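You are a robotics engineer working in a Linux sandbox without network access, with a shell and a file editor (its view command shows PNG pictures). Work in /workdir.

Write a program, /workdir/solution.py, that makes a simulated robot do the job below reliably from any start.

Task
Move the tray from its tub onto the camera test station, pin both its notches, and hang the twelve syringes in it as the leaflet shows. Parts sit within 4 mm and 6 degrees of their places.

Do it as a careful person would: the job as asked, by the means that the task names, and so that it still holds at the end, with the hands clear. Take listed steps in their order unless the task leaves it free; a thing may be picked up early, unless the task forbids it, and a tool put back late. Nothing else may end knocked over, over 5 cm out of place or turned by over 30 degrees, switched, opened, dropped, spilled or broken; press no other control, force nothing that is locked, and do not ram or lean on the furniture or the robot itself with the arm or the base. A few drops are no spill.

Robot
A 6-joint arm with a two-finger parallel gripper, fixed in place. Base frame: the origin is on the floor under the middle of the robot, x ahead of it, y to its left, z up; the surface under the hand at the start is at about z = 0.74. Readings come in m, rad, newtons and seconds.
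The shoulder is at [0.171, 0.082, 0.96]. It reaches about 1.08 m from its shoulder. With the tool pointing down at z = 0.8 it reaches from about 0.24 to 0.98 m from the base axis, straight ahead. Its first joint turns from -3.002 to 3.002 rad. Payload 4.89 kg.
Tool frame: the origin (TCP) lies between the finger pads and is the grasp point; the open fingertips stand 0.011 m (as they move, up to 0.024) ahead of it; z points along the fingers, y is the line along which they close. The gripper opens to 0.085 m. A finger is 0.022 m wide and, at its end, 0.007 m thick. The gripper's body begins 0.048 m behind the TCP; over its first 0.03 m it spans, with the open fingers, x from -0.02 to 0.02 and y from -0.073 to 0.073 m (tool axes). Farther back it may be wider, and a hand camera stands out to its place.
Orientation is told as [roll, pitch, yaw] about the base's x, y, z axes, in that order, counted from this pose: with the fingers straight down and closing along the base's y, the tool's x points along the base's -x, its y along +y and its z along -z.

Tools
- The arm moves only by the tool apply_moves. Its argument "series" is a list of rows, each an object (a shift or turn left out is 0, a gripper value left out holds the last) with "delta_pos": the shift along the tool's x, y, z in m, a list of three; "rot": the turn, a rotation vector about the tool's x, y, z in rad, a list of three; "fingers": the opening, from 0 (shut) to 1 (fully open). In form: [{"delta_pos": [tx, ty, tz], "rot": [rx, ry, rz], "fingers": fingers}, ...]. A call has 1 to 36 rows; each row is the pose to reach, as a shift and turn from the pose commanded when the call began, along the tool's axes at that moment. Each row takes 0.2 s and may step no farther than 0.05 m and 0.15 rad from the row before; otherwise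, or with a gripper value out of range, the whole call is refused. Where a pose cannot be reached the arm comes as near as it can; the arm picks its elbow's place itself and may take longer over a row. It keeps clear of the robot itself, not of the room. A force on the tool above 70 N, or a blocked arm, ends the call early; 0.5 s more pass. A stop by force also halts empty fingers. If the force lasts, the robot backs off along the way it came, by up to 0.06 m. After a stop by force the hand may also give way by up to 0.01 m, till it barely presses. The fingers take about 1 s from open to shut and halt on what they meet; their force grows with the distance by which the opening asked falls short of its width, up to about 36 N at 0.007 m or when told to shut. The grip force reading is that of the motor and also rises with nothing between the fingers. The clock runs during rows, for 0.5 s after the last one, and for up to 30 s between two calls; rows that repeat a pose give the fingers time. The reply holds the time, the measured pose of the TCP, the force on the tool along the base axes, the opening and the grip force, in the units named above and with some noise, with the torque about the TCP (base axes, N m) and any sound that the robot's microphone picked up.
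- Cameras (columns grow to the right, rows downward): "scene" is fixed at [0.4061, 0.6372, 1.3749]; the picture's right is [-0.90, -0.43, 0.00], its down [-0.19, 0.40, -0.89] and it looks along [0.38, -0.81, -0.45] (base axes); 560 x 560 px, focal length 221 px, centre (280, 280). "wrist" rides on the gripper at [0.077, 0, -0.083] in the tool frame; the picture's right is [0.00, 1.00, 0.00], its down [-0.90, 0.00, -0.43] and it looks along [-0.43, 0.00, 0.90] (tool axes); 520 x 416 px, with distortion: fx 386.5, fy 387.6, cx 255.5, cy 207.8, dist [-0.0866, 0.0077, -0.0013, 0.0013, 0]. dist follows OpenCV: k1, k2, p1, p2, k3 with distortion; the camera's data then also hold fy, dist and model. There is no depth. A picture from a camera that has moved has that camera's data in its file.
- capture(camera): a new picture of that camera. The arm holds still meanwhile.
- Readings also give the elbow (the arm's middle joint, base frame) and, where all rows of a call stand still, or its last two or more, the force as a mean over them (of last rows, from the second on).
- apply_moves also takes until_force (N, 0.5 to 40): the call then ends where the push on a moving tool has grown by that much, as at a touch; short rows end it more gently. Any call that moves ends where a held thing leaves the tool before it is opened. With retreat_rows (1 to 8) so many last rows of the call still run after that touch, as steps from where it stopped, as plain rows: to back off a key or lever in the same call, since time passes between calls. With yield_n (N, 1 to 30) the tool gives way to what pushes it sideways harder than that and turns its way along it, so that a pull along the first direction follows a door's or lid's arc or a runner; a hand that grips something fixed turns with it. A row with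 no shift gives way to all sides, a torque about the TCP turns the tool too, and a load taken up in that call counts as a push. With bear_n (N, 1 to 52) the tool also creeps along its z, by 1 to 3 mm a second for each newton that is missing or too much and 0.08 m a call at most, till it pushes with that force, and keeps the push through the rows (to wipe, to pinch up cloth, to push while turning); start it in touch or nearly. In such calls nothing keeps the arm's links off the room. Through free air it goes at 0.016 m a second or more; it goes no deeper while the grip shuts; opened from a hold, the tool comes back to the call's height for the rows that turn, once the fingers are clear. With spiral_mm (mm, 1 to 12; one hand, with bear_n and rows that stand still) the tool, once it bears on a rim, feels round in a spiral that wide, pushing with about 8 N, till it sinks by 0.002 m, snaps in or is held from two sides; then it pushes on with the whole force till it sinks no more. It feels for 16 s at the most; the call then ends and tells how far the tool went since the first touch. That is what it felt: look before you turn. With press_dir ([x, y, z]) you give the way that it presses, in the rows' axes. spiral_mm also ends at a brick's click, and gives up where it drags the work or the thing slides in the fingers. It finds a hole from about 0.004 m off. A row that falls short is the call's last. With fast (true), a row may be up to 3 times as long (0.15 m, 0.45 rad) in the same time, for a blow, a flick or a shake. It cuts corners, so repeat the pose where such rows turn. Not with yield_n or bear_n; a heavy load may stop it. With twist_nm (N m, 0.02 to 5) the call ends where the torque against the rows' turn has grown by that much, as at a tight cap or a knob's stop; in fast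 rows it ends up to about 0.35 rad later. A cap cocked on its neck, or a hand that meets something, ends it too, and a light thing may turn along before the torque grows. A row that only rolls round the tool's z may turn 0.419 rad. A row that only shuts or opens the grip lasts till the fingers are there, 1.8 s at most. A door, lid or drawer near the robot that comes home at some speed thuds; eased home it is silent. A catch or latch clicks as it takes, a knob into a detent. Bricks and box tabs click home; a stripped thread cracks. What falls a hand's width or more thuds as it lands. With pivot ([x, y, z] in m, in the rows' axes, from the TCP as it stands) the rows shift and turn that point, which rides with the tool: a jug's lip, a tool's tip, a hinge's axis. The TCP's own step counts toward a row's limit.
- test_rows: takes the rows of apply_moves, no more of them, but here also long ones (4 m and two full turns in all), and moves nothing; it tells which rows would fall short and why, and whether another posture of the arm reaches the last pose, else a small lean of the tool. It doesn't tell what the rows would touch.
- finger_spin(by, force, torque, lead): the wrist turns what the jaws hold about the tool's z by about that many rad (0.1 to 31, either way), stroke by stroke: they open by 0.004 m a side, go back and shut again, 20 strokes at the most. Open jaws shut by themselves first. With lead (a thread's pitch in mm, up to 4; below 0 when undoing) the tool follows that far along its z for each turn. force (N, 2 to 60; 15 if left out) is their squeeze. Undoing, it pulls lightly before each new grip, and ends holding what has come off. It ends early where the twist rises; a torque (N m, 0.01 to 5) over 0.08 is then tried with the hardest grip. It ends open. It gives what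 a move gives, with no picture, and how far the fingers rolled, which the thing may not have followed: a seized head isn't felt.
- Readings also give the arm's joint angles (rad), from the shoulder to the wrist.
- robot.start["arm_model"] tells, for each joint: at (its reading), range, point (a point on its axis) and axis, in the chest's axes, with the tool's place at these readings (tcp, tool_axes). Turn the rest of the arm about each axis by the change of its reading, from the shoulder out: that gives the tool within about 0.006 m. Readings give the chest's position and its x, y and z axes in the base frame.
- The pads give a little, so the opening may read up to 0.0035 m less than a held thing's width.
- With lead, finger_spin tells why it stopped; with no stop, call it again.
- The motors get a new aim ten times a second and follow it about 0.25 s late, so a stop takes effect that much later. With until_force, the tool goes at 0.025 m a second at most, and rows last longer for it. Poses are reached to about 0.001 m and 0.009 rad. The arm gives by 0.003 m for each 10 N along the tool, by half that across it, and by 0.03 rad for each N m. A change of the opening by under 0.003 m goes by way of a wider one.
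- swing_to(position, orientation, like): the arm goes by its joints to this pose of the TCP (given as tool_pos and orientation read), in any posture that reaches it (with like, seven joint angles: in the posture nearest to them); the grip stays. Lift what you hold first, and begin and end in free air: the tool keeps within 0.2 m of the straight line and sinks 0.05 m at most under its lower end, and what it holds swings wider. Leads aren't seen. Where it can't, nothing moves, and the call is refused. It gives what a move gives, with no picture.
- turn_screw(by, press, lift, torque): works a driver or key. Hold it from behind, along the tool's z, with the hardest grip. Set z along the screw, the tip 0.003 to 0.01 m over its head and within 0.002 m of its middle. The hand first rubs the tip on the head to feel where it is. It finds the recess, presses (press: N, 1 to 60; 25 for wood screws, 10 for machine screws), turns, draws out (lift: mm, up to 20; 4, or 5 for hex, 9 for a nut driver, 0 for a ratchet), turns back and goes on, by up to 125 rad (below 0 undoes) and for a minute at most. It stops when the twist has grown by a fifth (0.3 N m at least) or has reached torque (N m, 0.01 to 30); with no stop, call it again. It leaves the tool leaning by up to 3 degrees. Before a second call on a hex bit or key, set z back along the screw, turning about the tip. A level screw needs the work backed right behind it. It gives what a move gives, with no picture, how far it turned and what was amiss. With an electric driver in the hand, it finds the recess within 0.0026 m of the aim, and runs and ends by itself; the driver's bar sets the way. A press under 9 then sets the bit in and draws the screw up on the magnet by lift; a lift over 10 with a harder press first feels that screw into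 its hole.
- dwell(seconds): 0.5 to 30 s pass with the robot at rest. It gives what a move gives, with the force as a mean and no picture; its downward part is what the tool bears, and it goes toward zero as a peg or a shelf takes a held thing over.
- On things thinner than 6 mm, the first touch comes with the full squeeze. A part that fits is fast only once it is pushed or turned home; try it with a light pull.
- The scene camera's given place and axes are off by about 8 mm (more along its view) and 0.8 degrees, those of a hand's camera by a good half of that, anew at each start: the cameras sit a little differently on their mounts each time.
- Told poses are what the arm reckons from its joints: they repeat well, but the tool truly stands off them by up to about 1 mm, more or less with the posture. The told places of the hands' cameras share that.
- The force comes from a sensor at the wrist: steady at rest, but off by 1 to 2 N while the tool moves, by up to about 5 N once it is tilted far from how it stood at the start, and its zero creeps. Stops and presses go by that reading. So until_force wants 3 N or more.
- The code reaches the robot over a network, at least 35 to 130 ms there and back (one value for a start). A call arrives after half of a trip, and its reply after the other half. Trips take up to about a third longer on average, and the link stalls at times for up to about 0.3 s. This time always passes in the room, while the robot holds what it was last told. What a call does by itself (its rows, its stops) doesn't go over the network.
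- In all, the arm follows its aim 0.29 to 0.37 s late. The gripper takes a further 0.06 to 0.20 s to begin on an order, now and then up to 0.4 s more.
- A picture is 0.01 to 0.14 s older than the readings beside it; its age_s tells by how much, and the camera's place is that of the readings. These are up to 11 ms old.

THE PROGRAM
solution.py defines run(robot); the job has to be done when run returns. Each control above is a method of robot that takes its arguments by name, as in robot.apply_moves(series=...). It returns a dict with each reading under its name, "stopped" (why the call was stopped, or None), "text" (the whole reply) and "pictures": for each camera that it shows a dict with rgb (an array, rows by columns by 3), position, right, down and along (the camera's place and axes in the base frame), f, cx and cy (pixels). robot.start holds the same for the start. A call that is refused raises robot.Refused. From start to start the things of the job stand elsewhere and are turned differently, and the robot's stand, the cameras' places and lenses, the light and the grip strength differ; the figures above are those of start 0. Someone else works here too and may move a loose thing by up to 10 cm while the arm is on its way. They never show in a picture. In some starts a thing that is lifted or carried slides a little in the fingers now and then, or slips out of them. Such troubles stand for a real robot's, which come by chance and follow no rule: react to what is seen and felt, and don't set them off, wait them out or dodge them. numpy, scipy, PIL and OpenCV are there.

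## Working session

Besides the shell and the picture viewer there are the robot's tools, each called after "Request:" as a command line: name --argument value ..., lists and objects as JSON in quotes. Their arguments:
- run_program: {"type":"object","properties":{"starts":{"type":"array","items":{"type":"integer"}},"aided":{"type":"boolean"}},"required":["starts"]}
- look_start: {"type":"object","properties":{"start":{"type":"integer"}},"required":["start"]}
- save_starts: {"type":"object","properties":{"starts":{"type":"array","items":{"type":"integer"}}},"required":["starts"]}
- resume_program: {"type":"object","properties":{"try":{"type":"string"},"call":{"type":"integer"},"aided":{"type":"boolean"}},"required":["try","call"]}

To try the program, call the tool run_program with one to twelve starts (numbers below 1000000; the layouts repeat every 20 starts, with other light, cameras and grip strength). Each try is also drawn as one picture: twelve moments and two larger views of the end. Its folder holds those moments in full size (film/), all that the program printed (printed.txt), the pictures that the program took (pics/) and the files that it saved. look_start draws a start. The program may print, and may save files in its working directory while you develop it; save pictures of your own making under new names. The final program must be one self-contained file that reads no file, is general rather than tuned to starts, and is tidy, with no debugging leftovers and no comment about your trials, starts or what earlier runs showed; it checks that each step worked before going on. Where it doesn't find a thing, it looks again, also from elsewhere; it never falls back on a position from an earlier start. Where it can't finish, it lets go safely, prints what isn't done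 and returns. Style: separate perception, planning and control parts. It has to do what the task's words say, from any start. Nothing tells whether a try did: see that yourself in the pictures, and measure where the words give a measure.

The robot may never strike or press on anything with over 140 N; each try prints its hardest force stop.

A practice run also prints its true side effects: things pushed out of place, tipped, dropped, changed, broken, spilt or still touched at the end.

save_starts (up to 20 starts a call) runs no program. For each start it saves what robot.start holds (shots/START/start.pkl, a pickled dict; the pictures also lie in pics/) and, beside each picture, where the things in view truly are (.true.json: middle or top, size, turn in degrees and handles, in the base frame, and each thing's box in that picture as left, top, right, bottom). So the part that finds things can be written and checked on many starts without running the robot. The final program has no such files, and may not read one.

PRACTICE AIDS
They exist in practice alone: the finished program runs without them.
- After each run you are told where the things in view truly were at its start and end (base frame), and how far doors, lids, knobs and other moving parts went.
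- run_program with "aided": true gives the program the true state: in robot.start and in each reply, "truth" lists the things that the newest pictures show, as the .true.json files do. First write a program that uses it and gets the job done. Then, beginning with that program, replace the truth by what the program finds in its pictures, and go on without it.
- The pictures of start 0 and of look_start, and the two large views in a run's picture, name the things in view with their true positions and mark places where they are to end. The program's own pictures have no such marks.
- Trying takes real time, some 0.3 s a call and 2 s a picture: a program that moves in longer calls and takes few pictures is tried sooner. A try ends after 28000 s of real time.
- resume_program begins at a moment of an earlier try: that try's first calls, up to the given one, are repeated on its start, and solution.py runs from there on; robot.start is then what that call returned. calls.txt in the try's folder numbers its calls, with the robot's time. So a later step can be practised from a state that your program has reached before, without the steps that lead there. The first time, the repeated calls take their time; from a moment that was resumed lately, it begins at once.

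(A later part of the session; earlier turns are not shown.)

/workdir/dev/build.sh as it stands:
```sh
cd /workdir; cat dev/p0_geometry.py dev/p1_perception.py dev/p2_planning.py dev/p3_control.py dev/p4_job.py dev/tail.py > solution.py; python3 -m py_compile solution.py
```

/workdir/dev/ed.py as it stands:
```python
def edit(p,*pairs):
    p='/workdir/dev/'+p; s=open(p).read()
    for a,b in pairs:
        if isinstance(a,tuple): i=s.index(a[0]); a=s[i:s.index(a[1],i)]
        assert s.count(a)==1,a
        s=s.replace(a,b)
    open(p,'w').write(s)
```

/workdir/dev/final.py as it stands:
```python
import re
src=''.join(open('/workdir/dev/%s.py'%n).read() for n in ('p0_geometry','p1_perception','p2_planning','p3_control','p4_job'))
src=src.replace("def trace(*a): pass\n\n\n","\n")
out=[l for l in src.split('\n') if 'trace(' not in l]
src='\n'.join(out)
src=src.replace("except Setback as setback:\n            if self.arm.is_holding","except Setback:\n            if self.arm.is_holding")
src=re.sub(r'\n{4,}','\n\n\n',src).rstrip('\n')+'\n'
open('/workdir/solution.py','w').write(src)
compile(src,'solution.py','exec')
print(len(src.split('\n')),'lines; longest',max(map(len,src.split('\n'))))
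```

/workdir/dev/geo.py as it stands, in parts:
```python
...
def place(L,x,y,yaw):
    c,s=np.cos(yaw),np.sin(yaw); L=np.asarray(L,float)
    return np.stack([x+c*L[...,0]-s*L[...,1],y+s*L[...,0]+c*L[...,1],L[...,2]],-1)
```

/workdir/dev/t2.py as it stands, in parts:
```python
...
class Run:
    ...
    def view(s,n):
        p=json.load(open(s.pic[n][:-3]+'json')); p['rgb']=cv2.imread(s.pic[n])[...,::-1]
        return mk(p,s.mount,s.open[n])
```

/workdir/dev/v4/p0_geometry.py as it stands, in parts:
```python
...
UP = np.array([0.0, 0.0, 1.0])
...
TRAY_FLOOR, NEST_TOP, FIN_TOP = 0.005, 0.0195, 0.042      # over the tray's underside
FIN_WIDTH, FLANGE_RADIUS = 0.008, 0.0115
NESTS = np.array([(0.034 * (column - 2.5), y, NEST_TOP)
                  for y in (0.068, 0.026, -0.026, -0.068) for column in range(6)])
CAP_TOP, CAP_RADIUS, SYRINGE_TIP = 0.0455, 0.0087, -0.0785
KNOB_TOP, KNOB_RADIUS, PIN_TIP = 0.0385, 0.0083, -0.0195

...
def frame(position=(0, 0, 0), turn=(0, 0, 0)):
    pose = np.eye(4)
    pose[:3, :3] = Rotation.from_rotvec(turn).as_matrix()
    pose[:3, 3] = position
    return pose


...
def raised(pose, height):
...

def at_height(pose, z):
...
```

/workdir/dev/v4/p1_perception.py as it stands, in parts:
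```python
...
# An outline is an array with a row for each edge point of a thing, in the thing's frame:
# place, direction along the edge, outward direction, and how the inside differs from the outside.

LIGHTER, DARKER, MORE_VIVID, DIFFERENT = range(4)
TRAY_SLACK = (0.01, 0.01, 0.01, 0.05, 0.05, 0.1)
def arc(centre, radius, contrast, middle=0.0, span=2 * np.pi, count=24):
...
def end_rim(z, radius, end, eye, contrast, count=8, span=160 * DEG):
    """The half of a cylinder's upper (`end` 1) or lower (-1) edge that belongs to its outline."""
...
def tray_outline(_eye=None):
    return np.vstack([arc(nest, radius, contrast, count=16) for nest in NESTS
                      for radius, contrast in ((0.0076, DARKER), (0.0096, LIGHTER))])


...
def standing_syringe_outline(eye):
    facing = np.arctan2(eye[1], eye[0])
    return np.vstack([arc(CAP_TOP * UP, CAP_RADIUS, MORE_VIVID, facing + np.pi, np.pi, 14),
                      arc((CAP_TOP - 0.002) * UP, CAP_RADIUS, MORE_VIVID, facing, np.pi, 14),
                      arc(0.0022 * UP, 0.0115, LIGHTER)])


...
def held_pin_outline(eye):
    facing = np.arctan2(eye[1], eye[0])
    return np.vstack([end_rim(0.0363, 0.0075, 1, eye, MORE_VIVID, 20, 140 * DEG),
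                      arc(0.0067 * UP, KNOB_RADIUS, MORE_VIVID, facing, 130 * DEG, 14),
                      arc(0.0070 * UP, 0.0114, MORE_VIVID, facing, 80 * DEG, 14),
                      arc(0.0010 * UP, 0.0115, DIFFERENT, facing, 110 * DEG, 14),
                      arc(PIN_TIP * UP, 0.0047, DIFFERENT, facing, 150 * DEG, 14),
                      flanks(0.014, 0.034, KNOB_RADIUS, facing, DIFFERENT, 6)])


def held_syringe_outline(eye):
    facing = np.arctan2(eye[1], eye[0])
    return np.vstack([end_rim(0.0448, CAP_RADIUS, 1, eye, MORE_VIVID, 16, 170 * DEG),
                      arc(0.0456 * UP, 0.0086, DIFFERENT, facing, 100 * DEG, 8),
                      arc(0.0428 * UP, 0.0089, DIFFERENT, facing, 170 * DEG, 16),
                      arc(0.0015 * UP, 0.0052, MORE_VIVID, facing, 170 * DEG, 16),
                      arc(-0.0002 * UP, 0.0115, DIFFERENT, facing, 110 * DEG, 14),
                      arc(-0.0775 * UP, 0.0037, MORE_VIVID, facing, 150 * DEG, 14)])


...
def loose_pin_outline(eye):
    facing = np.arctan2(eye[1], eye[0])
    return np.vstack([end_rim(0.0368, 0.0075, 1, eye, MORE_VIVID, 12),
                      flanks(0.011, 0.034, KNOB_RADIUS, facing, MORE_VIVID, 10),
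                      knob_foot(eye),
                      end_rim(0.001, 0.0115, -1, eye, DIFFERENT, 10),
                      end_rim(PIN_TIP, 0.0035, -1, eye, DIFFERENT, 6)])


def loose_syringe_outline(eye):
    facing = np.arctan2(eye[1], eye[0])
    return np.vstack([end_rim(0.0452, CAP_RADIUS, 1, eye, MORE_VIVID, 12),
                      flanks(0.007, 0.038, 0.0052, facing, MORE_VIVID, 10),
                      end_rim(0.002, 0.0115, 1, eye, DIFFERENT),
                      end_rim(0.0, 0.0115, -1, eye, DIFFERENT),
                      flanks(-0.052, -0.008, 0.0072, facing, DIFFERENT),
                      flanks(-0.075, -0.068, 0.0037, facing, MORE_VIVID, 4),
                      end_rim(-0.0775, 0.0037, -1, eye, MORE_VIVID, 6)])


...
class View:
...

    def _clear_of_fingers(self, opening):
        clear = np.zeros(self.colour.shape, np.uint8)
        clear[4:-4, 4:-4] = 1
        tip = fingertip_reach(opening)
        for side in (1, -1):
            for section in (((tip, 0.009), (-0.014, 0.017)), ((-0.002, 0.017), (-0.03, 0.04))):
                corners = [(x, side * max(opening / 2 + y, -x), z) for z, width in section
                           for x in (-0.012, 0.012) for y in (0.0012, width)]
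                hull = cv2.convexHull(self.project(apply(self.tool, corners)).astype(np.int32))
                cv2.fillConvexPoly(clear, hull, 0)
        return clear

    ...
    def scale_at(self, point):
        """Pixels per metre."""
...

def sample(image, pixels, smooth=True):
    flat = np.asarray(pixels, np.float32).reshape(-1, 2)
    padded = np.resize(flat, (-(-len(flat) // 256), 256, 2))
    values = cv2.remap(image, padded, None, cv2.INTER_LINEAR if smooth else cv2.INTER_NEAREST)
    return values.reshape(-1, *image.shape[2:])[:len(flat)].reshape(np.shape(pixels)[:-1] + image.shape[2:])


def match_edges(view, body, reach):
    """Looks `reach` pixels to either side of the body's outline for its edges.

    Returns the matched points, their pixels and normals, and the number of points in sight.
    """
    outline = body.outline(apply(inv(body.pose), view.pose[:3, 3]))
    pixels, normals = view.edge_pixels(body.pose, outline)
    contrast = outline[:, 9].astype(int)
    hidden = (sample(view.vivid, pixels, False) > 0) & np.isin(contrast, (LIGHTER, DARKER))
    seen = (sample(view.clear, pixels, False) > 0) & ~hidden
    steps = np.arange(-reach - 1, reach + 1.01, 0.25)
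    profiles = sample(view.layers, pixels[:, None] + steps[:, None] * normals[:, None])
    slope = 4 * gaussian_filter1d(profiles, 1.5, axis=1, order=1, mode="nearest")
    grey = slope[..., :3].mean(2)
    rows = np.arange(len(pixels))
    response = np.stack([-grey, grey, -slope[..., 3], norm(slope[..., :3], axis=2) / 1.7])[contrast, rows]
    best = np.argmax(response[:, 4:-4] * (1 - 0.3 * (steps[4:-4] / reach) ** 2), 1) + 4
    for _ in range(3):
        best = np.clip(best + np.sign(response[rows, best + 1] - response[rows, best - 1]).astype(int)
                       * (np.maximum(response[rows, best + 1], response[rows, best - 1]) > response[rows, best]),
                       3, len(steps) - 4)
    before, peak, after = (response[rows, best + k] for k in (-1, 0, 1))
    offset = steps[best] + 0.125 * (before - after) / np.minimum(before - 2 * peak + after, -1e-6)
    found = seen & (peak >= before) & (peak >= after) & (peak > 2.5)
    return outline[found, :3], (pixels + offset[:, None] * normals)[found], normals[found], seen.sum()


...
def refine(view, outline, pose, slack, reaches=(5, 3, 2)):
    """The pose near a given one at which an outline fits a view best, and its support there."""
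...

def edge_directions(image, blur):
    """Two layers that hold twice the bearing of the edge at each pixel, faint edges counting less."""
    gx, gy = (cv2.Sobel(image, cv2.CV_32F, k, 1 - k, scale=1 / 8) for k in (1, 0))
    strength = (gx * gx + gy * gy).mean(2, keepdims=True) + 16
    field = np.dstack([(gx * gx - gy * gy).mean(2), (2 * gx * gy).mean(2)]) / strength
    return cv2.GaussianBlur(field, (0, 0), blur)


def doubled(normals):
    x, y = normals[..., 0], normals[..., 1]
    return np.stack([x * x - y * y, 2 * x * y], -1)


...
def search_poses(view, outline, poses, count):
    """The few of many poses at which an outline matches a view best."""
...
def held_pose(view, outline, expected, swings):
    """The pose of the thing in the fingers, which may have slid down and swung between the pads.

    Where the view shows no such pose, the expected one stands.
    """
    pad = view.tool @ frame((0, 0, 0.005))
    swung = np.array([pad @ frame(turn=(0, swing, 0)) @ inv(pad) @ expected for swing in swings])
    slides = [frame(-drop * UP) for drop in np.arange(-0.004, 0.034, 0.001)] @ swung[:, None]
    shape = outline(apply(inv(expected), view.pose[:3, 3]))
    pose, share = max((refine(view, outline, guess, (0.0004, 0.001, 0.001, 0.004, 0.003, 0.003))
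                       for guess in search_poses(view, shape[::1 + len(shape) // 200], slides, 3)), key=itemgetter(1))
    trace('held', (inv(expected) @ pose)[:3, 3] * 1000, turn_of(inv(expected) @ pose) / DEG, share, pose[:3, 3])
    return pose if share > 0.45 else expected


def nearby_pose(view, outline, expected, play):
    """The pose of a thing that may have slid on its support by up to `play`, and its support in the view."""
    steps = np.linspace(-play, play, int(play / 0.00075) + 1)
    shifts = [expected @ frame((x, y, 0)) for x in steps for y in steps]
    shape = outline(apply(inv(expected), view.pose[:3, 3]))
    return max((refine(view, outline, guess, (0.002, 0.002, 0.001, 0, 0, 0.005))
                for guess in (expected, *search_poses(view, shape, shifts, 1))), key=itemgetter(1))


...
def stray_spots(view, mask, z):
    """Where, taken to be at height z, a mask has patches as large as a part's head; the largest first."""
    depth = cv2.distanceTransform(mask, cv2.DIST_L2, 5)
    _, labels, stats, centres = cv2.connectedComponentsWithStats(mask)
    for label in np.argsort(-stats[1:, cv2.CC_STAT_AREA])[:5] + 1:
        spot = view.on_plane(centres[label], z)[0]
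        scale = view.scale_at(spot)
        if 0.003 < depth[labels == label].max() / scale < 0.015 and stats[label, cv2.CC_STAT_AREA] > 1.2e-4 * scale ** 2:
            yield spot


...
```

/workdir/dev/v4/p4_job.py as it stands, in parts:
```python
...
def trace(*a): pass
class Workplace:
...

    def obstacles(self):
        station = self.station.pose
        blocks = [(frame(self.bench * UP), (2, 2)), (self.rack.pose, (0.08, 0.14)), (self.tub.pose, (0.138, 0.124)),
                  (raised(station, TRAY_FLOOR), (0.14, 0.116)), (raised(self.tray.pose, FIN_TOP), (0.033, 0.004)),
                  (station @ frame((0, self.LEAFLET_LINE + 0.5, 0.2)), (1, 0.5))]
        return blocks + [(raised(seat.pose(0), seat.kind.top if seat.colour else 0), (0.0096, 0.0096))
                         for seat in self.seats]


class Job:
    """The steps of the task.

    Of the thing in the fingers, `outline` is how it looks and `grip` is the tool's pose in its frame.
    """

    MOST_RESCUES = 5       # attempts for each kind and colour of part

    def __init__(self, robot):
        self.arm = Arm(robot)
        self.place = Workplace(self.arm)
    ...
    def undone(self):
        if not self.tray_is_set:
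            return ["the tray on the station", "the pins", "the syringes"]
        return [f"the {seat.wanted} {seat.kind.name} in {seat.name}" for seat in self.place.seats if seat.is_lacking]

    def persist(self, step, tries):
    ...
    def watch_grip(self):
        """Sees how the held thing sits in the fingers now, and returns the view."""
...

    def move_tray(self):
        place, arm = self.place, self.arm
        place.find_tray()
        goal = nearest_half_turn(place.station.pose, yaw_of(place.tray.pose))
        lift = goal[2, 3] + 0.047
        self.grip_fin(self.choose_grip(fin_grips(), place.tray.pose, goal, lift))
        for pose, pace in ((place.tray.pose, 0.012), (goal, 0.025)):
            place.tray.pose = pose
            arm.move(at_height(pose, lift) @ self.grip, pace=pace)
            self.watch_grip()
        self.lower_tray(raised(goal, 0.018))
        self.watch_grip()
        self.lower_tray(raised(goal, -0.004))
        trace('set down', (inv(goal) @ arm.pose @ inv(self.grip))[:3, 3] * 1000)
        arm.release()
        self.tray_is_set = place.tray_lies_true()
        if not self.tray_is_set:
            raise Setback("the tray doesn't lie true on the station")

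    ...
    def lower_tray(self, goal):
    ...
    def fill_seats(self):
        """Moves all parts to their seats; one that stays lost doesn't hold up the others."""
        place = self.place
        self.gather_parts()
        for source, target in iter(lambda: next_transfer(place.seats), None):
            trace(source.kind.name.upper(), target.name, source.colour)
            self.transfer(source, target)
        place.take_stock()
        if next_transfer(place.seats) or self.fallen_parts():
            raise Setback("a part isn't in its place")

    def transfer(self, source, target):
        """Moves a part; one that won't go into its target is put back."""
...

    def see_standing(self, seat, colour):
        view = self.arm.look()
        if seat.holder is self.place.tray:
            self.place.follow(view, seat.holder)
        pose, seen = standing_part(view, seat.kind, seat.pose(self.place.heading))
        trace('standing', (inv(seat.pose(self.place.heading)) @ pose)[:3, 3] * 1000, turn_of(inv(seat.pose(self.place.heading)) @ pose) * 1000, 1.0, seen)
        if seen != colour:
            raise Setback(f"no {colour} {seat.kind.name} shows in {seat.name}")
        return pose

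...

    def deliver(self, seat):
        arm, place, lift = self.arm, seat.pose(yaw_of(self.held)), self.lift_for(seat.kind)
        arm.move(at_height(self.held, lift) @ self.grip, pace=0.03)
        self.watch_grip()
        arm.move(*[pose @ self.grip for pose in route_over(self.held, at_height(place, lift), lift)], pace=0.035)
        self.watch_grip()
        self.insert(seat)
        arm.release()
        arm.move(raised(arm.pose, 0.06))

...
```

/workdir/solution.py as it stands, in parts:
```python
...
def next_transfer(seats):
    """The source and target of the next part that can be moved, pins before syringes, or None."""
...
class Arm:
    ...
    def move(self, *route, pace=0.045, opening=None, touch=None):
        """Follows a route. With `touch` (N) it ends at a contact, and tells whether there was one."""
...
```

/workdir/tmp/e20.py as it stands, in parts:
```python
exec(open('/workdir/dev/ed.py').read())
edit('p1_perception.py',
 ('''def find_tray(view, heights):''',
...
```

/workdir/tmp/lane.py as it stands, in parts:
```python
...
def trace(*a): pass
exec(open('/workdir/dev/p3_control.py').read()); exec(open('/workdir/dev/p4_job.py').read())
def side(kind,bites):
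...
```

```bash
cd /workdir; python3 - <<'EOF'
exec(open('/workdir/dev/ed.py').read())
edit('p0_geometry.py',
 ('''FIN_WIDTH, FLANGE_RADIUS = 0.008, 0.0115
''','''FIN_WIDTH, FLANGE_RADIUS = 0.008, 0.0115
NEST_BORE, NEST_RADIUS = 0.0076, 0.0096
RACK_HALF, STATION_HALF = (0.08, 0.14), (0.14, 0.116)     # half sizes, seen from above
TUB_HALF, FIN_HALF = (0.138, 0.124), (0.033, FIN_WIDTH / 2)
'''))
edit('p1_perception.py',
 ('((0.0076, DARKER), (0.0096, LIGHTER))','((NEST_BORE, DARKER), (NEST_RADIUS, LIGHTER))'),
 ('arc(0.0022 * UP, 0.0115, LIGHTER)','arc(0.0022 * UP, FLANGE_RADIUS, LIGHTER)'),
 ('arc(0.0010 * UP, 0.0115, DIFFERENT','arc(0.0010 * UP, FLANGE_RADIUS, DIFFERENT'),
 ('arc(-0.0002 * UP, 0.0115, DIFFERENT','arc(-0.0002 * UP, FLANGE_RADIUS, DIFFERENT'),
 ('end_rim(0.001, 0.0115, -1','end_rim(0.001, FLANGE_RADIUS, -1'),
 ('end_rim(0.002, 0.0115, 1','end_rim(0.002, FLANGE_RADIUS, 1'),
 ('end_rim(0.0, 0.0115, -1','end_rim(0.0, FLANGE_RADIUS, -1'),
 ('''# place, direction along the edge, outward direction, and how the inside differs from the outside.
''','''# place, direction along the edge, outward direction, and how the inside differs from the outside.
# Outlines of round things depend on `eye`, the camera's place in that frame.
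'''),
 ('''    def _clear_of_fingers(self, opening):
''','''    def _clear_of_fingers(self, opening):
        """A mask of the pixels that the fingers don't cover."""
'''),
 ('''def sample(image, pixels, smooth=True):
''','''def sample(image, pixels, smooth=True):
    """An image's values at an array of pixels of any shape."""
'''),
 ('''    for _ in range(3):
        best = np.clip(best + np.sign(response[rows, best + 1] - response[rows, best - 1]).astype(int)
                       * (np.maximum(response[rows, best + 1], response[rows, best - 1]) > response[rows, best]),
                       3, len(steps) - 4)
''','''    for _ in range(3):      # climb from the best near place to the very peak
        before, peak, after = (response[rows, best + k] for k in (-1, 0, 1))
        uphill = np.sign(after - before).astype(int) * (np.maximum(before, after) > peak)
        best = np.clip(best + uphill, 3, len(steps) - 4)
'''),
 ('''def doubled(normals):
''','''def doubled(normals):
    """Unit vectors at twice their bearing, so that opposite ones become alike."""
'''),
 ('''    pose, share = max((refine(view, outline, guess, (0.0004, 0.001, 0.001, 0.004, 0.003, 0.003))
                       for guess in search_poses(view, shape[::1 + len(shape) // 200], slides, 3)), key=itemgetter(1))
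''','''    guesses = search_poses(view, shape[::1 + len(shape) // 200], slides, 3)
    pose, share = best_fit(view, outline, guesses, (0.0004, 0.001, 0.001, 0.004, 0.003, 0.003))
'''),
 ('''    return max((refine(view, outline, guess, (0.002, 0.002, 0.001, 0, 0, 0.005))
                for guess in (expected, *search_poses(view, shape, shifts, 1))), key=itemgetter(1))
''','''    guesses = [expected, *search_poses(view, shape, shifts, 1)]
    return best_fit(view, outline, guesses, (0.002, 0.002, 0.001, 0, 0, 0.005))
'''),
 ('''"""The pose of a thing that may have slid on its support by up to `play`, and its support in the view."""''',
  '''"""The pose of a thing that may have shifted sideways by up to `play`, and its support in the view."""'''),
 ('''def edge_directions(image, blur):''','''def best_fit(view, outline, guesses, slack):
    return max((refine(view, outline, guess, slack) for guess in guesses), key=itemgetter(1))


def edge_directions(image, blur):'''),
 ('''        scale = view.scale_at(spot)
        if 0.003 < depth[labels == label].max() / scale < 0.015 and stats[label, cv2.CC_STAT_AREA] > 1.2e-4 * scale ** 2:
''','''        scale = view.scale_at(spot)
        radius, area = depth[labels == label].max() / scale, stats[label, cv2.CC_STAT_AREA] / scale ** 2
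        if 0.003 < radius < 0.015 and area > 1.2e-4:
'''))
edit('p4_job.py',
 (('    def obstacles(self):','\n\nclass Job:'),'''    def obstacles(self):
        """What the hand must keep off, as upright blocks: the poses and half sizes of their tops."""
        bench = frame(self.bench * UP), (2, 2)
        back_of_bench = self.station.pose @ frame((0, self.LEAFLET_LINE + 0.5, 0.2)), (1, 0.5)
        holders = [(self.rack.pose, RACK_HALF), (raised(self.station.pose, TRAY_FLOOR), STATION_HALF),
                   (self.tub.pose, TUB_HALF), (raised(self.tray.pose, FIN_TOP), FIN_HALF)]
        seats = [(raised(seat.pose(0), seat.kind.top if seat.colour else 0), (NEST_RADIUS, NEST_RADIUS))
                 for seat in self.seats]
        return [bench, back_of_bench, *holders, *seats]
'''),
 ('''        return [f"the {seat.wanted} {seat.kind.name} in {seat.name}" for seat in self.place.seats if seat.is_lacking]
''','''        lacking = [seat for seat in self.place.seats if seat.is_lacking]
        return [f"the {seat.wanted} {seat.kind.name} in {seat.name}" for seat in lacking]
'''),
 ('''        for source, target in iter(lambda: next_transfer(place.seats), None):
            trace(source.kind.name.upper(), target.name, source.colour)
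            self.transfer(source, target)
''','''        while transfer := next_transfer(place.seats):
            trace(transfer[0].kind.name.upper(), transfer[1].name, transfer[0].colour)
            self.transfer(*transfer)
'''),
 ('''"""Moves all parts to their seats; one that stays lost doesn't hold up the others."""''',
  '''"""Moves all parts to their seats; one that stays lost doesn't hold up the others of its kind."""'''),
 ('''    def see_standing(self, seat, colour):
''','''    def see_standing(self, seat, colour):
        """Makes sure that a part of a colour stands in a seat, and returns its pose."""
'''),
 ('''    def deliver(self, seat):
''','''    def deliver(self, seat):
        """Lifts the held part clear, carries it over a seat and leaves it there."""
'''),
 ('''    def move_tray(self):
''','''    def move_tray(self):
        """Lifts the tray by its fin, carries it over the station and sets it down."""
'''),
 (('        for pose, pace in ((place.tray.pose, 0.012), (goal, 0.025)):','        self.lower_tray(raised(goal, 0.018))'),
  '''        arm.move(at_height(place.tray.pose, lift) @ self.grip, pace=0.012)
        self.watch_grip()
        place.tray.pose = goal
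        arm.move(at_height(goal, lift) @ self.grip, pace=0.025)
        self.watch_grip()
'''))
EOF
python3 dev/final.py; python3 tmp/lint.py; sed -n '/^# The job/,$p' solution.py | sed -n '1,12p;190,330p'
```

```text
1443 lines; longest 114
unused def run
[]
# The job
# ======================================================================================


class Workplace:
    """Finds the things of the job with the hand camera, and keeps what is known of them."""

    LEAFLET_LINE = 0.27    # so far behind the station's middle the bench is no longer free

    def __init__(self, arm):
        self.arm, self.bench = arm, BENCH_HEIGHT
        self.rack = self.station = self.tub = None
        holders = [(self.rack.pose, RACK_HALF), (raised(self.station.pose, TRAY_FLOOR), STATION_HALF),
                   (self.tub.pose, TUB_HALF), (raised(self.tray.pose, FIN_TOP), FIN_HALF)]
        seats = [(raised(seat.pose(0), seat.kind.top if seat.colour else 0), (NEST_RADIUS, NEST_RADIUS))
                 for seat in self.seats]
        return [bench, back_of_bench, *holders, *seats]


class Job:
    """The steps of the task.

    Of the thing in the fingers, `outline` is how it looks and `grip` is the tool's pose in its frame.
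    """

    MOST_RESCUES = 5       # attempts for each kind and colour of part

    def __init__(self, robot):
        self.arm = Arm(robot)
        self.place = Workplace(self.arm)
        self.grip = self.outline = None
        self.tray_is_set = False
        self.rescues = Counter()

    @property
    def held(self):
        """The pose of the thing in the fingers."""
        return self.arm.pose @ inv(self.grip)

    def do(self):
        self.persist(self.place.survey, 2)
        self.persist(self.load_station, 10)

    def load_station(self):
        """Takes the steps in their order. Till a pin holds the tray, each new attempt looks at it again."""
        place = self.place
        if not any(seat.colour for seat in place.seats if seat.holder is place.station):
            self.tray_is_set = self.tray_is_set and place.tray_lies_true()
        if not self.tray_is_set:
            self.move_tray()
        self.fill_seats()

    def undone(self):
        if not self.tray_is_set:
            return ["the tray on the station", "the pins", "the syringes"]
        lacking = [seat for seat in self.place.seats if seat.is_lacking]
        return [f"the {seat.wanted} {seat.kind.name} in {seat.name}" for seat in lacking]

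    def persist(self, step, tries):
        """Does a step; after a setback it lets go and begins the step anew."""
        for tries_left in reversed(range(tries)):
            try:
                return step()
            except Setback as setback:
                print(f"Setback: {setback}")
                self.let_go()
                if not tries_left:
                    raise

    def let_go(self):
        """Sets down whatever the fingers hold, and draws the hand up clear."""
        arm = self.arm
        with suppress(Setback):
            if arm.is_holding:
                arm.feel(at_height(arm.pose, self.place.bench + 0.03))
                arm.release()
        with suppress(Setback):
            arm.move(at_height(arm.pose, max(arm.pose[2, 3], self.place.skyline + 0.05)), pace=0.02)

    def choose_grip(self, grips, start, goal, lift):
        """The first grip with which the arm can take a thing from one pose to another."""
        for grip in grips:
            above, over = (at_height(pose @ grip, lift + grip[2, 3]) for pose in (start, goal))
            if self.arm.can_follow(self.place.route_to(start @ grip) + [above, over, goal @ grip]):
                return grip
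        raise Setback("the arm can't reach that far")

    def take_hold(self, pose, width, outline):
        self.arm.grasp(width)
        self.grip, self.outline = inv(pose) @ self.arm.pose, outline

    def watch_grip(self):
        """Sees how the held thing sits in the fingers now, and returns the view."""
        if not self.arm.is_holding:
            raise Setback("the fingers have lost their hold")
        view = self.arm.look()
        swings = np.arange(-20, 21) * DEG if self.outline is tray_outline else [0]
        self.grip = inv(held_pose(view, self.outline, self.held, swings)) @ self.arm.pose
        return view

    # ---- the tray

    def move_tray(self):
        """Lifts the tray by its fin, carries it over the station and sets it down."""
        place, arm = self.place, self.arm
        place.find_tray()
        goal = nearest_half_turn(place.station.pose, yaw_of(place.tray.pose))
        lift = goal[2, 3] + 0.047
        self.grip_fin(self.choose_grip(fin_grips(), place.tray.pose, goal, lift))
        arm.move(at_height(place.tray.pose, lift) @ self.grip, pace=0.012)
        self.watch_grip()
        place.tray.pose = goal
        arm.move(at_height(goal, lift) @ self.grip, pace=0.025)
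        self.watch_grip()
        self.lower_tray(raised(goal, 0.018))
        self.watch_grip()
        self.lower_tray(raised(goal, -0.004))
        arm.release()
        self.tray_is_set = place.tray_lies_true()
        if not self.tray_is_set:
            raise Setback("the tray doesn't lie true on the station")

    def grip_fin(self, grip):
        place, arm = self.place, self.arm
        arm.move(*place.route_to(raised(place.tray.pose @ grip, 0.06)), opening=0.022)
        place.confirm_tray()
        arm.move(raised(place.tray.pose @ grip, 0.035))
        if arm.feel(place.tray.pose @ grip):
            raise Setback("the fingers met something on their way to the fin")
        place.confirm_tray()
        self.take_hold(place.tray.pose, FIN_WIDTH, tray_outline)

    def lower_tray(self, goal):
        self.arm.move(at_height(goal @ self.grip, self.arm.pose[2, 3]))
        self.arm.feel(goal @ self.grip)

    # ---- pins and syringes

    def fill_seats(self):
        """Moves all parts to their seats; one that stays lost doesn't hold up the others of its kind."""
        place = self.place
        self.gather_parts()
        while transfer := next_transfer(place.seats):
            self.transfer(*transfer)
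        place.take_stock()
        if next_transfer(place.seats) or self.fallen_parts():
            raise Setback("a part isn't in its place")

    def transfer(self, source, target):
        """Moves a part; one that won't go into its target is put back."""
        colour = source.colour
        self.pick(source, target)
        source.colour = None
```

```bash
cd /workdir; python3 - <<'EOF'
exec(open('/workdir/dev/ed.py').read())
edit('p4_job.py', ('        place.tray.pose = goal\n','        place.tray.pose = goal      # where to look first, should it slip out on the way\n'))
EOF
python3 dev/final.py; python3 tmp/lint.py; cp solution.py dev/v4_clean.py; cp dev/p[0-4]_*.py dev/v4/; ls runs/027_start2 runs/027_start2/film; md5sum solution.py
```

```text
1443 lines; longest 114
unused def run
[]
runs/027_start2:
calls.txt
film
film.png
log.txt
pics
printed.txt
solution.py
state.pkl

runs/027_start2/film:
00_0s.png
01_29s.png
02_63s.png
03_95s.png
04_119s.png
05_156s.png
06_217s.png
07_277s.png
08_346s.png
09_432s.png
10_568s.png
11_665s.png
bae727ae1bf29375490963ae3c33cfe0  solution.py
```

Request:
run_program --starts '[57,58,59,61,62,63,64,65,66,67]'

```text
start 57: the program ran to its end; ended at 513 s after 314 calls; force stops 0; side effects: none; picture: runs/028_start57/film.png
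truly, at the start (base frame, m): wide-bore test tray middle [0.907, -0.054, 0.826], turned -153.0 degrees; locating pin middle [0.371, -0.322, 0.841], turned 45.0 degrees; locating pin middle [0.329, -0.364, 0.841], turned 45.0 degrees; red test syringe middle [0.541, -0.463, 0.815], turned 45.0 degrees; red test syringe middle [0.502, -0.424, 0.815], turned 45.0 degrees; red test syringe middle [0.463, -0.385, 0.815], turned 45.0 degrees; red test syringe middle [0.424, -0.347, 0.815], turned 45.0 degrees; blue test syringe middle [0.505, -0.499, 0.815], turned 45.0 degrees; blue test syringe middle [0.467, -0.46, 0.815], turned 45.0 degrees; blue test syringe middle [0.428, -0.421, 0.815], turned 45.0 degrees; blue test syringe middle [0.389, -0.382, 0.815], turned 45.0 degrees; green test syringe middle [0.47, -0.534, 0.815], turned 45.0 degrees; green test syringe middle [0.431, -0.495, 0.815], turned 45.0 degrees; green test syringe middle [0.392, -0.456, 0.815], turned 45.0 degrees; green test syringe middle [0.353, -0.417, 0.815], turned 45.0 degrees
truly, at the end (base frame, m): wide-bore test tray middle [0.619, -0.23, 0.845], turned -135.0 degrees; locating pin middle [0.704, -0.144, 0.834], turned 45.0 degrees; locating pin middle [0.533, -0.315, 0.834], turned 45.0 degrees; red test syringe middle [0.608, -0.146, 0.827], turned 45.0 degrees; red test syringe middle [0.565, -0.247, 0.827], turned 45.0 degrees; red test syringe middle [0.625, -0.26, 0.827], turned 45.0 degrees; red test syringe middle [0.727, -0.219, 0.827], turned 44.0 degrees; blue test syringe middle [0.51, -0.241, 0.827], turned 45.0 degrees; blue test syringe middle [0.661, -0.151, 0.827], turned 45.0 degrees; blue test syringe middle [0.577, -0.308, 0.827], turned 45.0 degrees; blue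 test syringe middle [0.678, -0.266, 0.827], turned 45.0 degrees; green test syringe middle [0.56, -0.193, 0.827], turned 45.0 degrees; green test syringe middle [0.613, -0.199, 0.827], turned 45.0 degrees; green test syringe middle [0.673, -0.213, 0.827], turned 45.0 degrees; green test syringe middle [0.63, -0.314, 0.827], turned 45.0 degrees; leaflet middle [0.907, -0.438, 0.873], turned -134.0 degrees
Done: the tray is pinned on the station and holds the syringes as the leaflet shows.

start 58: the program ran to its end; ended at 499 s after 316 calls; force stops 0; side effects: none; picture: runs/028_start58/film.png
truly, at the start (base frame, m): wide-bore test tray middle [0.951, 0.112, 0.826], turned -139.0 degrees; locating pin middle [0.442, -0.18, 0.841], turned 45.0 degrees; locating pin middle [0.4, -0.223, 0.841], turned 45.0 degrees; red test syringe middle [0.612, -0.322, 0.815], turned 45.0 degrees; red test syringe middle [0.573, -0.283, 0.815], turned 45.0 degrees; red test syringe middle [0.534, -0.244, 0.815], turned 45.0 degrees; red test syringe middle [0.495, -0.205, 0.815], turned 45.0 degrees; blue test syringe middle [0.576, -0.357, 0.815], turned 45.0 degrees; blue test syringe middle [0.537, -0.318, 0.815], turned 45.0 degrees; blue test syringe middle [0.499, -0.279, 0.815], turned 45.0 degrees; blue test syringe middle [0.46, -0.24, 0.815], turned 45.0 degrees; green test syringe middle [0.541, -0.392, 0.815], turned 45.0 degrees; green test syringe middle [0.502, -0.354, 0.815], turned 45.0 degrees; green test syringe middle [0.463, -0.315, 0.815], turned 45.0 degrees; green test syringe middle [0.424, -0.276, 0.815], turned 45.0 degrees; green clean-room t-shirt middle [0.255, -0.686, 0.76], its own corners (two of the hem, then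 the upper outer ends) [[0.02, -0.582, 0.742], [0.22, -0.611, 0.741], [0.287, -0.673, 0.758], [0.049, -0.52, 0.745]], the middle of its top edge [0.302, -0.589, 0.747], 24% lying open
truly, at the end (base frame, m): wide-bore test tray middle [0.689, -0.089, 0.845], turned -135.0 degrees; locating pin middle [0.775, -0.003, 0.834], turned 45.0 degrees; locating pin middle [0.604, -0.174, 0.834], turned 45.0 degrees; red test syringe middle [0.677, -0.005, 0.827], turned 46.0 degrees; red test syringe middle [0.636, -0.107, 0.827], turned 45.0 degrees; red test syringe middle [0.696, -0.12, 0.827], turned 45.0 degrees; red test syringe middle [0.798, -0.077, 0.827], turned 45.0 degrees; blue test syringe middle [0.581, -0.102, 0.827], turned 45.0 degrees; blue test syringe middle [0.731, -0.011, 0.827], turned 45.0 degrees; blue test syringe middle [0.649, -0.168, 0.827], turned 46.0 degrees; blue test syringe middle [0.75, -0.125, 0.827], turned 45.0 degrees; green test syringe middle [0.63, -0.054, 0.827], turned 46.0 degrees; green test syringe middle [0.683, -0.059, 0.827], turned 45.0 degrees; green test syringe middle [0.744, -0.072, 0.827], turned 45.0 degrees; green test syringe middle [0.702, -0.174, 0.827], turned 45.0 degrees; leaflet middle [1.008, -0.31, 0.873], turned -134.0 degrees
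Done: the tray is pinned on the station and holds the syringes as the leaflet shows.

start 59: the program ran to its end; ended at 507 s after 313 calls; force stops 0; side effects: none; picture: runs/028_start59/film.png
truly, at the start (base frame, m): wide-bore test tray middle [0.939, 0.004, 0.826], turned -113.0 degrees; locating pin middle [0.407, -0.286, 0.841], turned 45.0 degrees; locating pin middle [0.364, -0.329, 0.841], turned 45.0 degrees; red test syringe middle [0.576, -0.428, 0.815], turned 45.0 degrees; red test syringe middle [0.537, -0.389, 0.815], turned 45.0 degrees; red test syringe middle [0.499, -0.35, 0.815], turned 45.0 degrees; red test syringe middle [0.46, -0.311, 0.815], turned 45.0 degrees; blue test syringe middle [0.541, -0.463, 0.815], turned 45.0 degrees; blue test syringe middle [0.502, -0.424, 0.815], turned 45.0 degrees; blue test syringe middle [0.463, -0.385, 0.815], turned 45.0 degrees; blue test syringe middle [0.424, -0.346, 0.815], turned 45.0 degrees; green test syringe middle [0.506, -0.499, 0.815], turned 45.0 degrees; green test syringe middle [0.467, -0.46, 0.815], turned 45.0 degrees; green test syringe middle [0.428, -0.421, 0.815], turned 45.0 degrees; green test syringe middle [0.389, -0.382, 0.815], turned 45.0 degrees
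truly, at the end (base frame, m): wide-bore test tray middle [0.654, -0.195, 0.845], turned -135.0 degrees; locating pin middle [0.739, -0.109, 0.834], turned 45.0 degrees; locating pin middle [0.569, -0.279, 0.834], turned 45.0 degrees; red test syringe middle [0.643, -0.112, 0.827], turned 45.0 degrees; red test syringe middle [0.6, -0.213, 0.827], turned 45.0 degrees; red test syringe middle [0.661, -0.226, 0.827], turned 45.0 degrees; red test syringe middle [0.763, -0.183, 0.827], turned 45.0 degrees; blue test syringe middle [0.546, -0.207, 0.827], turned 45.0 degrees; blue test syringe middle [0.696, -0.117, 0.827], turned 45.0 degrees; blue test syringe middle [0.612, -0.274, 0.827], turned 45.0 degrees; blue test syringe middle [0.714, -0.232, 0.827], turned 45.0 degrees; green test syringe middle [0.595, -0.16, 0.827], turned 45.0 degrees; green test syringe middle [0.648, -0.166, 0.827], turned 45.0 degrees; green test syringe middle [0.709, -0.178, 0.827], turned 45.0 degrees; green test syringe middle [0.666, -0.28, 0.827], turned 45.0 degrees; leaflet middle [0.855, -0.497, 0.873], turned -143.0 degrees
Done: the tray is pinned on the station and holds the syringes as the leaflet shows.

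start 61: the program ran to its end; ended at 560 s after 341 calls; force stops 0; side effects: none; picture: runs/028_start61/film.png
truly, at the start (base frame, m): wide-bore test tray middle [0.946, 0.162, 0.826], turned -105.0 degrees; locating pin middle [0.442, -0.18, 0.841], turned 45.0 degrees; locating pin middle [0.4, -0.223, 0.841], turned 45.0 degrees; red test syringe middle [0.612, -0.322, 0.815], turned 45.0 degrees; red test syringe middle [0.573, -0.283, 0.815], turned 45.0 degrees; red test syringe middle [0.534, -0.244, 0.815], turned 45.0 degrees; red test syringe middle [0.495, -0.205, 0.815], turned 45.0 degrees; blue test syringe middle [0.576, -0.357, 0.815], turned 45.0 degrees; blue test syringe middle [0.537, -0.318, 0.815], turned 45.0 degrees; blue test syringe middle [0.499, -0.279, 0.815], turned 45.0 degrees; blue test syringe middle [0.46, -0.24, 0.815], turned 45.0 degrees; green test syringe middle [0.541, -0.392, 0.815], turned 45.0 degrees; green test syringe middle [0.502, -0.354, 0.815], turned 45.0 degrees; green test syringe middle [0.463, -0.315, 0.815], turned 45.0 degrees; green test syringe middle [0.424, -0.276, 0.815], turned 45.0 degrees; green clean-room t-shirt middle [0.255, -0.686, 0.76], its own corners (two of the hem, then the upper outer ends) [[0.02, -0.582, 0.742], [0.22, -0.611, 0.741], [0.287, -0.673, 0.758], [0.049, -0.52, 0.745]], the middle of its top edge [0.302, -0.589, 0.747], 24% lying open
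truly, at the end (base frame, m): wide-bore test tray middle [0.689, -0.089, 0.845], turned -135.0 degrees; locating pin middle [0.775, -0.003, 0.834], turned 45.0 degrees; locating pin middle [0.604, -0.174, 0.834], turned 45.0 degrees; red test syringe middle [0.678, -0.005, 0.827], turned 45.0 degrees; red test syringe middle [0.635, -0.107, 0.827], turned 45.0 degrees; red test syringe middle [0.696, -0.12, 0.827], turned 45.0 degrees; red test syringe middle [0.798, -0.078, 0.827], turned 44.0 degrees; blue test syringe middle [0.582, -0.102, 0.827], turned 45.0 degrees; blue test syringe middle [0.732, -0.011, 0.827], turned 45.0 degrees; blue test syringe middle [0.648, -0.168, 0.827], turned 45.0 degrees; blue test syringe middle [0.75, -0.125, 0.827], turned 45.0 degrees; green test syringe middle [0.63, -0.053, 0.827], turned 45.0 degrees; green test syringe middle [0.684, -0.059, 0.827], turned 45.0 degrees; green test syringe middle [0.744, -0.072, 0.827], turned 45.0 degrees; green test syringe middle [0.701, -0.174, 0.827], turned 45.0 degrees; leaflet middle [0.883, -0.412, 0.873], turned -130.0 degrees
Setback: the tray doesn't lie true on the station
Done: the tray is pinned on the station and holds the syringes as the leaflet shows.

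start 62: the program ran to its end; ended at 504 s after 316 calls; force stops 0; side effects: none; picture: runs/028_start62/film.png
truly, at the start (base frame, m): wide-bore test tray middle [0.979, -0.095, 0.826], turned -135.0 degrees; locating pin middle [0.477, -0.357, 0.841], turned 45.0 degrees; locating pin middle [0.435, -0.4, 0.841], turned 45.0 degrees; red test syringe middle [0.647, -0.499, 0.815], turned 45.0 degrees; red test syringe middle [0.608, -0.46, 0.815], turned 45.0 degrees; red test syringe middle [0.569, -0.421, 0.815], turned 45.0 degrees; red test syringe middle [0.53, -0.382, 0.815], turned 45.0 degrees; blue test syringe middle [0.573, -0.495, 0.815], turned 45.0 degrees; blue test syringe middle [0.534, -0.456, 0.815], turned 45.0 degrees; blue test syringe middle [0.495, -0.417, 0.815], turned 45.0 degrees; green test syringe middle [0.537, -0.53, 0.815], turned 45.0 degrees; green test syringe middle [0.46, -0.453, 0.815], turned 45.0 degrees
truly, at the end (base frame, m): wide-bore test tray middle [0.725, -0.266, 0.845], turned -135.0 degrees; locating pin middle [0.811, -0.18, 0.834], turned 45.0 degrees; locating pin middle [0.639, -0.35, 0.834], turned 45.0 degrees; red test syringe middle [0.712, -0.182, 0.827], turned 45.0 degrees; red test syringe middle [0.671, -0.284, 0.827], turned 45.0 degrees; red test syringe middle [0.731, -0.296, 0.827], turned 45.0 degrees; red test syringe middle [0.833, -0.253, 0.827], turned 46.0 degrees; blue test syringe middle [0.617, -0.279, 0.827], turned 45.0 degrees; blue test syringe middle [0.766, -0.187, 0.827], turned 45.0 degrees; blue test syringe middle [0.684, -0.345, 0.827], turned 45.0 degrees; blue test syringe middle [0.785, -0.301, 0.827], turned 45.0 degrees; green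 test syringe middle [0.664, -0.231, 0.827], turned 45.0 degrees; green test syringe middle [0.719, -0.235, 0.827], turned 45.0 degrees; green test syringe middle [0.779, -0.248, 0.827], turned 45.0 degrees; green test syringe middle [0.738, -0.35, 0.827], turned 45.0 degrees; test tray tub middle [0.979, -0.095, 0.788], turned -135.0 degrees
Done: the tray is pinned on the station and holds the syringes as the leaflet shows.

start 63: the program ran to its end; ended at 504 s after 317 calls; force stops 0; side effects: none; picture: runs/028_start63/film.png
truly, at the start (base frame, m): wide-bore test tray middle [0.974, 0.125, 0.826], turned -150.0 degrees; locating pin middle [0.442, -0.18, 0.841], turned 45.0 degrees; locating pin middle [0.4, -0.223, 0.841], turned 45.0 degrees; red test syringe middle [0.612, -0.322, 0.815], turned 45.0 degrees; red test syringe middle [0.573, -0.283, 0.815], turned 45.0 degrees; red test syringe middle [0.534, -0.244, 0.815], turned 45.0 degrees; red test syringe middle [0.495, -0.205, 0.815], turned 45.0 degrees; blue test syringe middle [0.576, -0.357, 0.815], turned 45.0 degrees; blue test syringe middle [0.537, -0.318, 0.815], turned 45.0 degrees; blue test syringe middle [0.499, -0.279, 0.815], turned 45.0 degrees; blue test syringe middle [0.46, -0.24, 0.815], turned 45.0 degrees; green test syringe middle [0.541, -0.392, 0.815], turned 45.0 degrees; green test syringe middle [0.502, -0.354, 0.815], turned 45.0 degrees; green test syringe middle [0.463, -0.315, 0.815], turned 45.0 degrees; green test syringe middle [0.424, -0.276, 0.815], turned 45.0 degrees
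truly, at the end (base frame, m): wide-bore test tray middle [0.689, -0.089, 0.845], turned -135.0 degrees; locating pin middle [0.775, -0.003, 0.834], turned 45.0 degrees; locating pin middle [0.604, -0.174, 0.834], turned 45.0 degrees; red test syringe middle [0.678, -0.005, 0.827], turned 45.0 degrees; red test syringe middle [0.635, -0.107, 0.827], turned 45.0 degrees; red test syringe middle [0.695, -0.12, 0.827], turned 45.0 degrees; red test syringe middle [0.798, -0.078, 0.827], turned 45.0 degrees; blue test syringe middle [0.581, -0.101, 0.827], turned 45.0 degrees; blue test syringe middle [0.731, -0.011, 0.827], turned 45.0 degrees; blue test syringe middle [0.647, -0.167, 0.827], turned 45.0 degrees; blue test syringe middle [0.749, -0.126, 0.827], turned 45.0 degrees; green test syringe middle [0.629, -0.053, 0.827], turned 45.0 degrees; green test syringe middle [0.683, -0.058, 0.827], turned 45.0 degrees; green test syringe middle [0.744, -0.072, 0.827], turned 45.0 degrees; green test syringe middle [0.7, -0.173, 0.827], turned 45.0 degrees; leaflet middle [0.877, -0.363, 0.873], turned -151.0 degrees
Done: the tray is pinned on the station and holds the syringes as the leaflet shows.

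start 64: the program ran to its end; ended at 503 s after 316 calls; force stops 0; side effects: none; picture: runs/028_start64/film.png
truly, at the start (base frame, m): wide-bore test tray middle [0.925, 0.099, 0.826], turned -132.0 degrees; locating pin middle [0.407, -0.216, 0.841], turned 45.0 degrees; locating pin middle [0.364, -0.258, 0.841], turned 45.0 degrees; red test syringe middle [0.576, -0.357, 0.815], turned 45.0 degrees; red test syringe middle [0.537, -0.318, 0.815], turned 45.0 degrees; red test syringe middle [0.499, -0.279, 0.815], turned 45.0 degrees; red test syringe middle [0.46, -0.24, 0.815], turned 45.0 degrees
truly, at the end (base frame, m): wide-bore test tray middle [0.656, -0.122, 0.845], turned -135.0 degrees; locating pin middle [0.74, -0.038, 0.834], turned 45.0 degrees; locating pin middle [0.569, -0.209, 0.834], turned 45.0 degrees; red test syringe middle [0.644, -0.038, 0.827], turned 45.0 degrees; red test syringe middle [0.602, -0.14, 0.827], turned 45.0 degrees; red test syringe middle [0.662, -0.153, 0.827], turned 45.0 degrees; red test syringe middle [0.764, -0.11, 0.827], turned 45.0 degrees; blue test syringe middle [0.548, -0.134, 0.827], turned 45.0 degrees; blue test syringe middle [0.698, -0.044, 0.827], turned 45.0 degrees; blue test syringe middle [0.614, -0.201, 0.827], turned 45.0 degrees; blue test syringe middle [0.716, -0.159, 0.827], turned 45.0 degrees; green test syringe middle [0.596, -0.086, 0.827], turned 45.0 degrees; green test syringe middle [0.649, -0.092, 0.827], turned 45.0 degrees; green test syringe middle [0.71, -0.104, 0.827], turned 46.0 degrees; green test syringe middle [0.668, -0.206, 0.827], turned 45.0 degrees; leaflet middle [0.96, -0.281, 0.873], turned -123.0 degrees
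Done: the tray is pinned on the station and holds the syringes as the leaflet shows.

start 65: the program ran to its end; ended at 496 s after 316 calls; force stops 0; side effects: none; picture: runs/028_start65/film.png
truly, at the start (base frame, m): wide-bore test tray middle [0.988, 0.047, 0.826], turned -132.0 degrees; locating pin middle [0.477, -0.286, 0.841], turned 45.0 degrees; locating pin middle [0.435, -0.329, 0.841], turned 45.0 degrees; red test syringe middle [0.608, -0.389, 0.815], turned 45.0 degrees; red test syringe middle [0.569, -0.35, 0.815], turned 45.0 degrees; red test syringe middle [0.53, -0.311, 0.815], turned 45.0 degrees; blue test syringe middle [0.534, -0.385, 0.815], turned 45.0 degrees; blue test syringe middle [0.495, -0.347, 0.815], turned 45.0 degrees; green test syringe middle [0.537, -0.46, 0.815], turned 45.0 degrees; green test syringe middle [0.498, -0.421, 0.815], turned 45.0 degrees
truly, at the end (base frame, m): wide-bore test tray middle [0.725, -0.195, 0.845], turned -135.0 degrees; locating pin middle [0.811, -0.109, 0.834], turned 45.0 degrees; locating pin middle [0.64, -0.28, 0.834], turned 45.0 degrees; red test syringe middle [0.714, -0.111, 0.827], turned 45.0 degrees; red test syringe middle [0.671, -0.214, 0.827], turned 45.0 degrees; red test syringe middle [0.732, -0.226, 0.827], turned 45.0 degrees; red test syringe middle [0.834, -0.183, 0.827], turned 44.0 degrees; blue test syringe middle [0.618, -0.207, 0.827], turned 45.0 degrees; blue test syringe middle [0.768, -0.117, 0.827], turned 45.0 degrees; blue test syringe middle [0.684, -0.274, 0.827], turned 45.0 degrees; blue test syringe middle [0.786, -0.232, 0.827], turned 45.0 degrees; green test syringe middle [0.665, -0.16, 0.827], turned 45.0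 degrees; green test syringe middle [0.72, -0.165, 0.827], turned 45.0 degrees; green test syringe middle [0.78, -0.178, 0.827], turned 45.0 degrees; green test syringe middle [0.737, -0.28, 0.827], turned 45.0 degrees; leaflet middle [1.023, -0.369, 0.873], turned -148.0 degrees
Done: the tray is pinned on the station and holds the syringes as the leaflet shows.

start 66: the program ran to its end; ended at 501 s after 313 calls; force stops 0; side effects: none; picture: runs/028_start66/film.png
truly, at the start (base frame, m): wide-bore test tray middle [0.877, 0.065, 0.826], turned -143.0 degrees; locating pin middle [0.407, -0.286, 0.841], turned 45.0 degrees; locating pin middle [0.364, -0.329, 0.841], turned 45.0 degrees; red test syringe middle [0.576, -0.428, 0.815], turned 45.0 degrees; red test syringe middle [0.537, -0.389, 0.815], turned 45.0 degrees; red test syringe middle [0.499, -0.35, 0.815], turned 45.0 degrees; red test syringe middle [0.46, -0.311, 0.815], turned 45.0 degrees; blue test syringe middle [0.541, -0.463, 0.815], turned 45.0 degrees; blue test syringe middle [0.502, -0.424, 0.815], turned 45.0 degrees; blue test syringe middle [0.463, -0.385, 0.815], turned 45.0 degrees; blue test syringe middle [0.424, -0.346, 0.815], turned 45.0 degrees; green test syringe middle [0.506, -0.499, 0.815], turned 45.0 degrees; green test syringe middle [0.467, -0.46, 0.815], turned 45.0 degrees; green test syringe middle [0.428, -0.421, 0.815], turned 45.0 degrees; green test syringe middle [0.389, -0.382, 0.815], turned 45.0 degrees
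truly, at the end (base frame, m): wide-bore test tray middle [0.654, -0.195, 0.845], turned -135.0 degrees; locating pin middle [0.74, -0.109, 0.834], turned 38.0 degrees; locating pin middle [0.568, -0.28, 0.834], turned 37.0 degrees; red test syringe middle [0.642, -0.111, 0.827], turned 45.0 degrees; red test syringe middle [0.599, -0.213, 0.827], turned 45.0 degrees; red test syringe middle [0.66, -0.225, 0.827], turned 45.0 degrees; red test syringe middle [0.762, -0.183, 0.827], turned 45.0 degrees; blue test syringe middle [0.545, -0.207, 0.827], turned 44.0 degrees; blue test syringe middle [0.695, -0.117, 0.827], turned 45.0 degrees; blue test syringe middle [0.612, -0.273, 0.827], turned 44.0 degrees; blue test syringe middle [0.714, -0.231, 0.827], turned 45.0 degrees; green test syringe middle [0.594, -0.159, 0.827], turned 45.0 degrees; green test syringe middle [0.647, -0.165, 0.827], turned 45.0 degrees; green test syringe middle [0.709, -0.177, 0.827], turned 45.0 degrees; green test syringe middle [0.666, -0.279, 0.827], turned 45.0 degrees; leaflet middle [0.832, -0.502, 0.873], turned -141.0 degrees
Done: the tray is pinned on the station and holds the syringes as the leaflet shows.

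start 67: the program ran to its end; ended at 517 s after 317 calls; force stops 0; side effects: none; picture: runs/028_start67/film.png
truly, at the start (base frame, m): wide-bore test tray middle [1.053, 0.12, 0.826], turned -145.0 degrees; locating pin middle [0.548, -0.216, 0.841], turned 45.0 degrees; locating pin middle [0.506, -0.258, 0.841], turned 45.0 degrees; red test syringe middle [0.64, -0.279, 0.815], turned 45.0 degrees; red test syringe middle [0.601, -0.24, 0.815], turned 45.0 degrees
truly, at the end (base frame, m): wide-bore test tray middle [0.795, -0.125, 0.845], turned -135.0 degrees; locating pin middle [0.881, -0.039, 0.834], turned 45.0 degrees; locating pin middle [0.71, -0.209, 0.834], turned 45.0 degrees; red test syringe middle [0.783, -0.04, 0.827], turned 45.0 degrees; red test syringe middle [0.741, -0.143, 0.827], turned 45.0 degrees; red test syringe middle [0.802, -0.156, 0.827], turned 45.0 degrees; red test syringe middle [0.904, -0.113, 0.827], turned 46.0 degrees; blue test syringe middle [0.688, -0.137, 0.827], turned 45.0 degrees; blue test syringe middle [0.837, -0.047, 0.827], turned 45.0 degrees; blue test syringe middle [0.754, -0.204, 0.827], turned 45.0 degrees; blue test syringe middle [0.855, -0.161, 0.827], turned 45.0 degrees; green test syringe middle [0.735, -0.089, 0.827], turned 45.0 degrees; green test syringe middle [0.789, -0.094, 0.827], turned 45.0 degrees; green test syringe middle [0.851, -0.107, 0.827], turned 45.0 degrees; green test syringe middle [0.808, -0.209, 0.827], turned 45.0 degrees; leaflet middle [1.098, -0.31, 0.873], turned -127.0 degrees
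Done: the tray is pinned on the station and holds the syringes as the leaflet shows.
```

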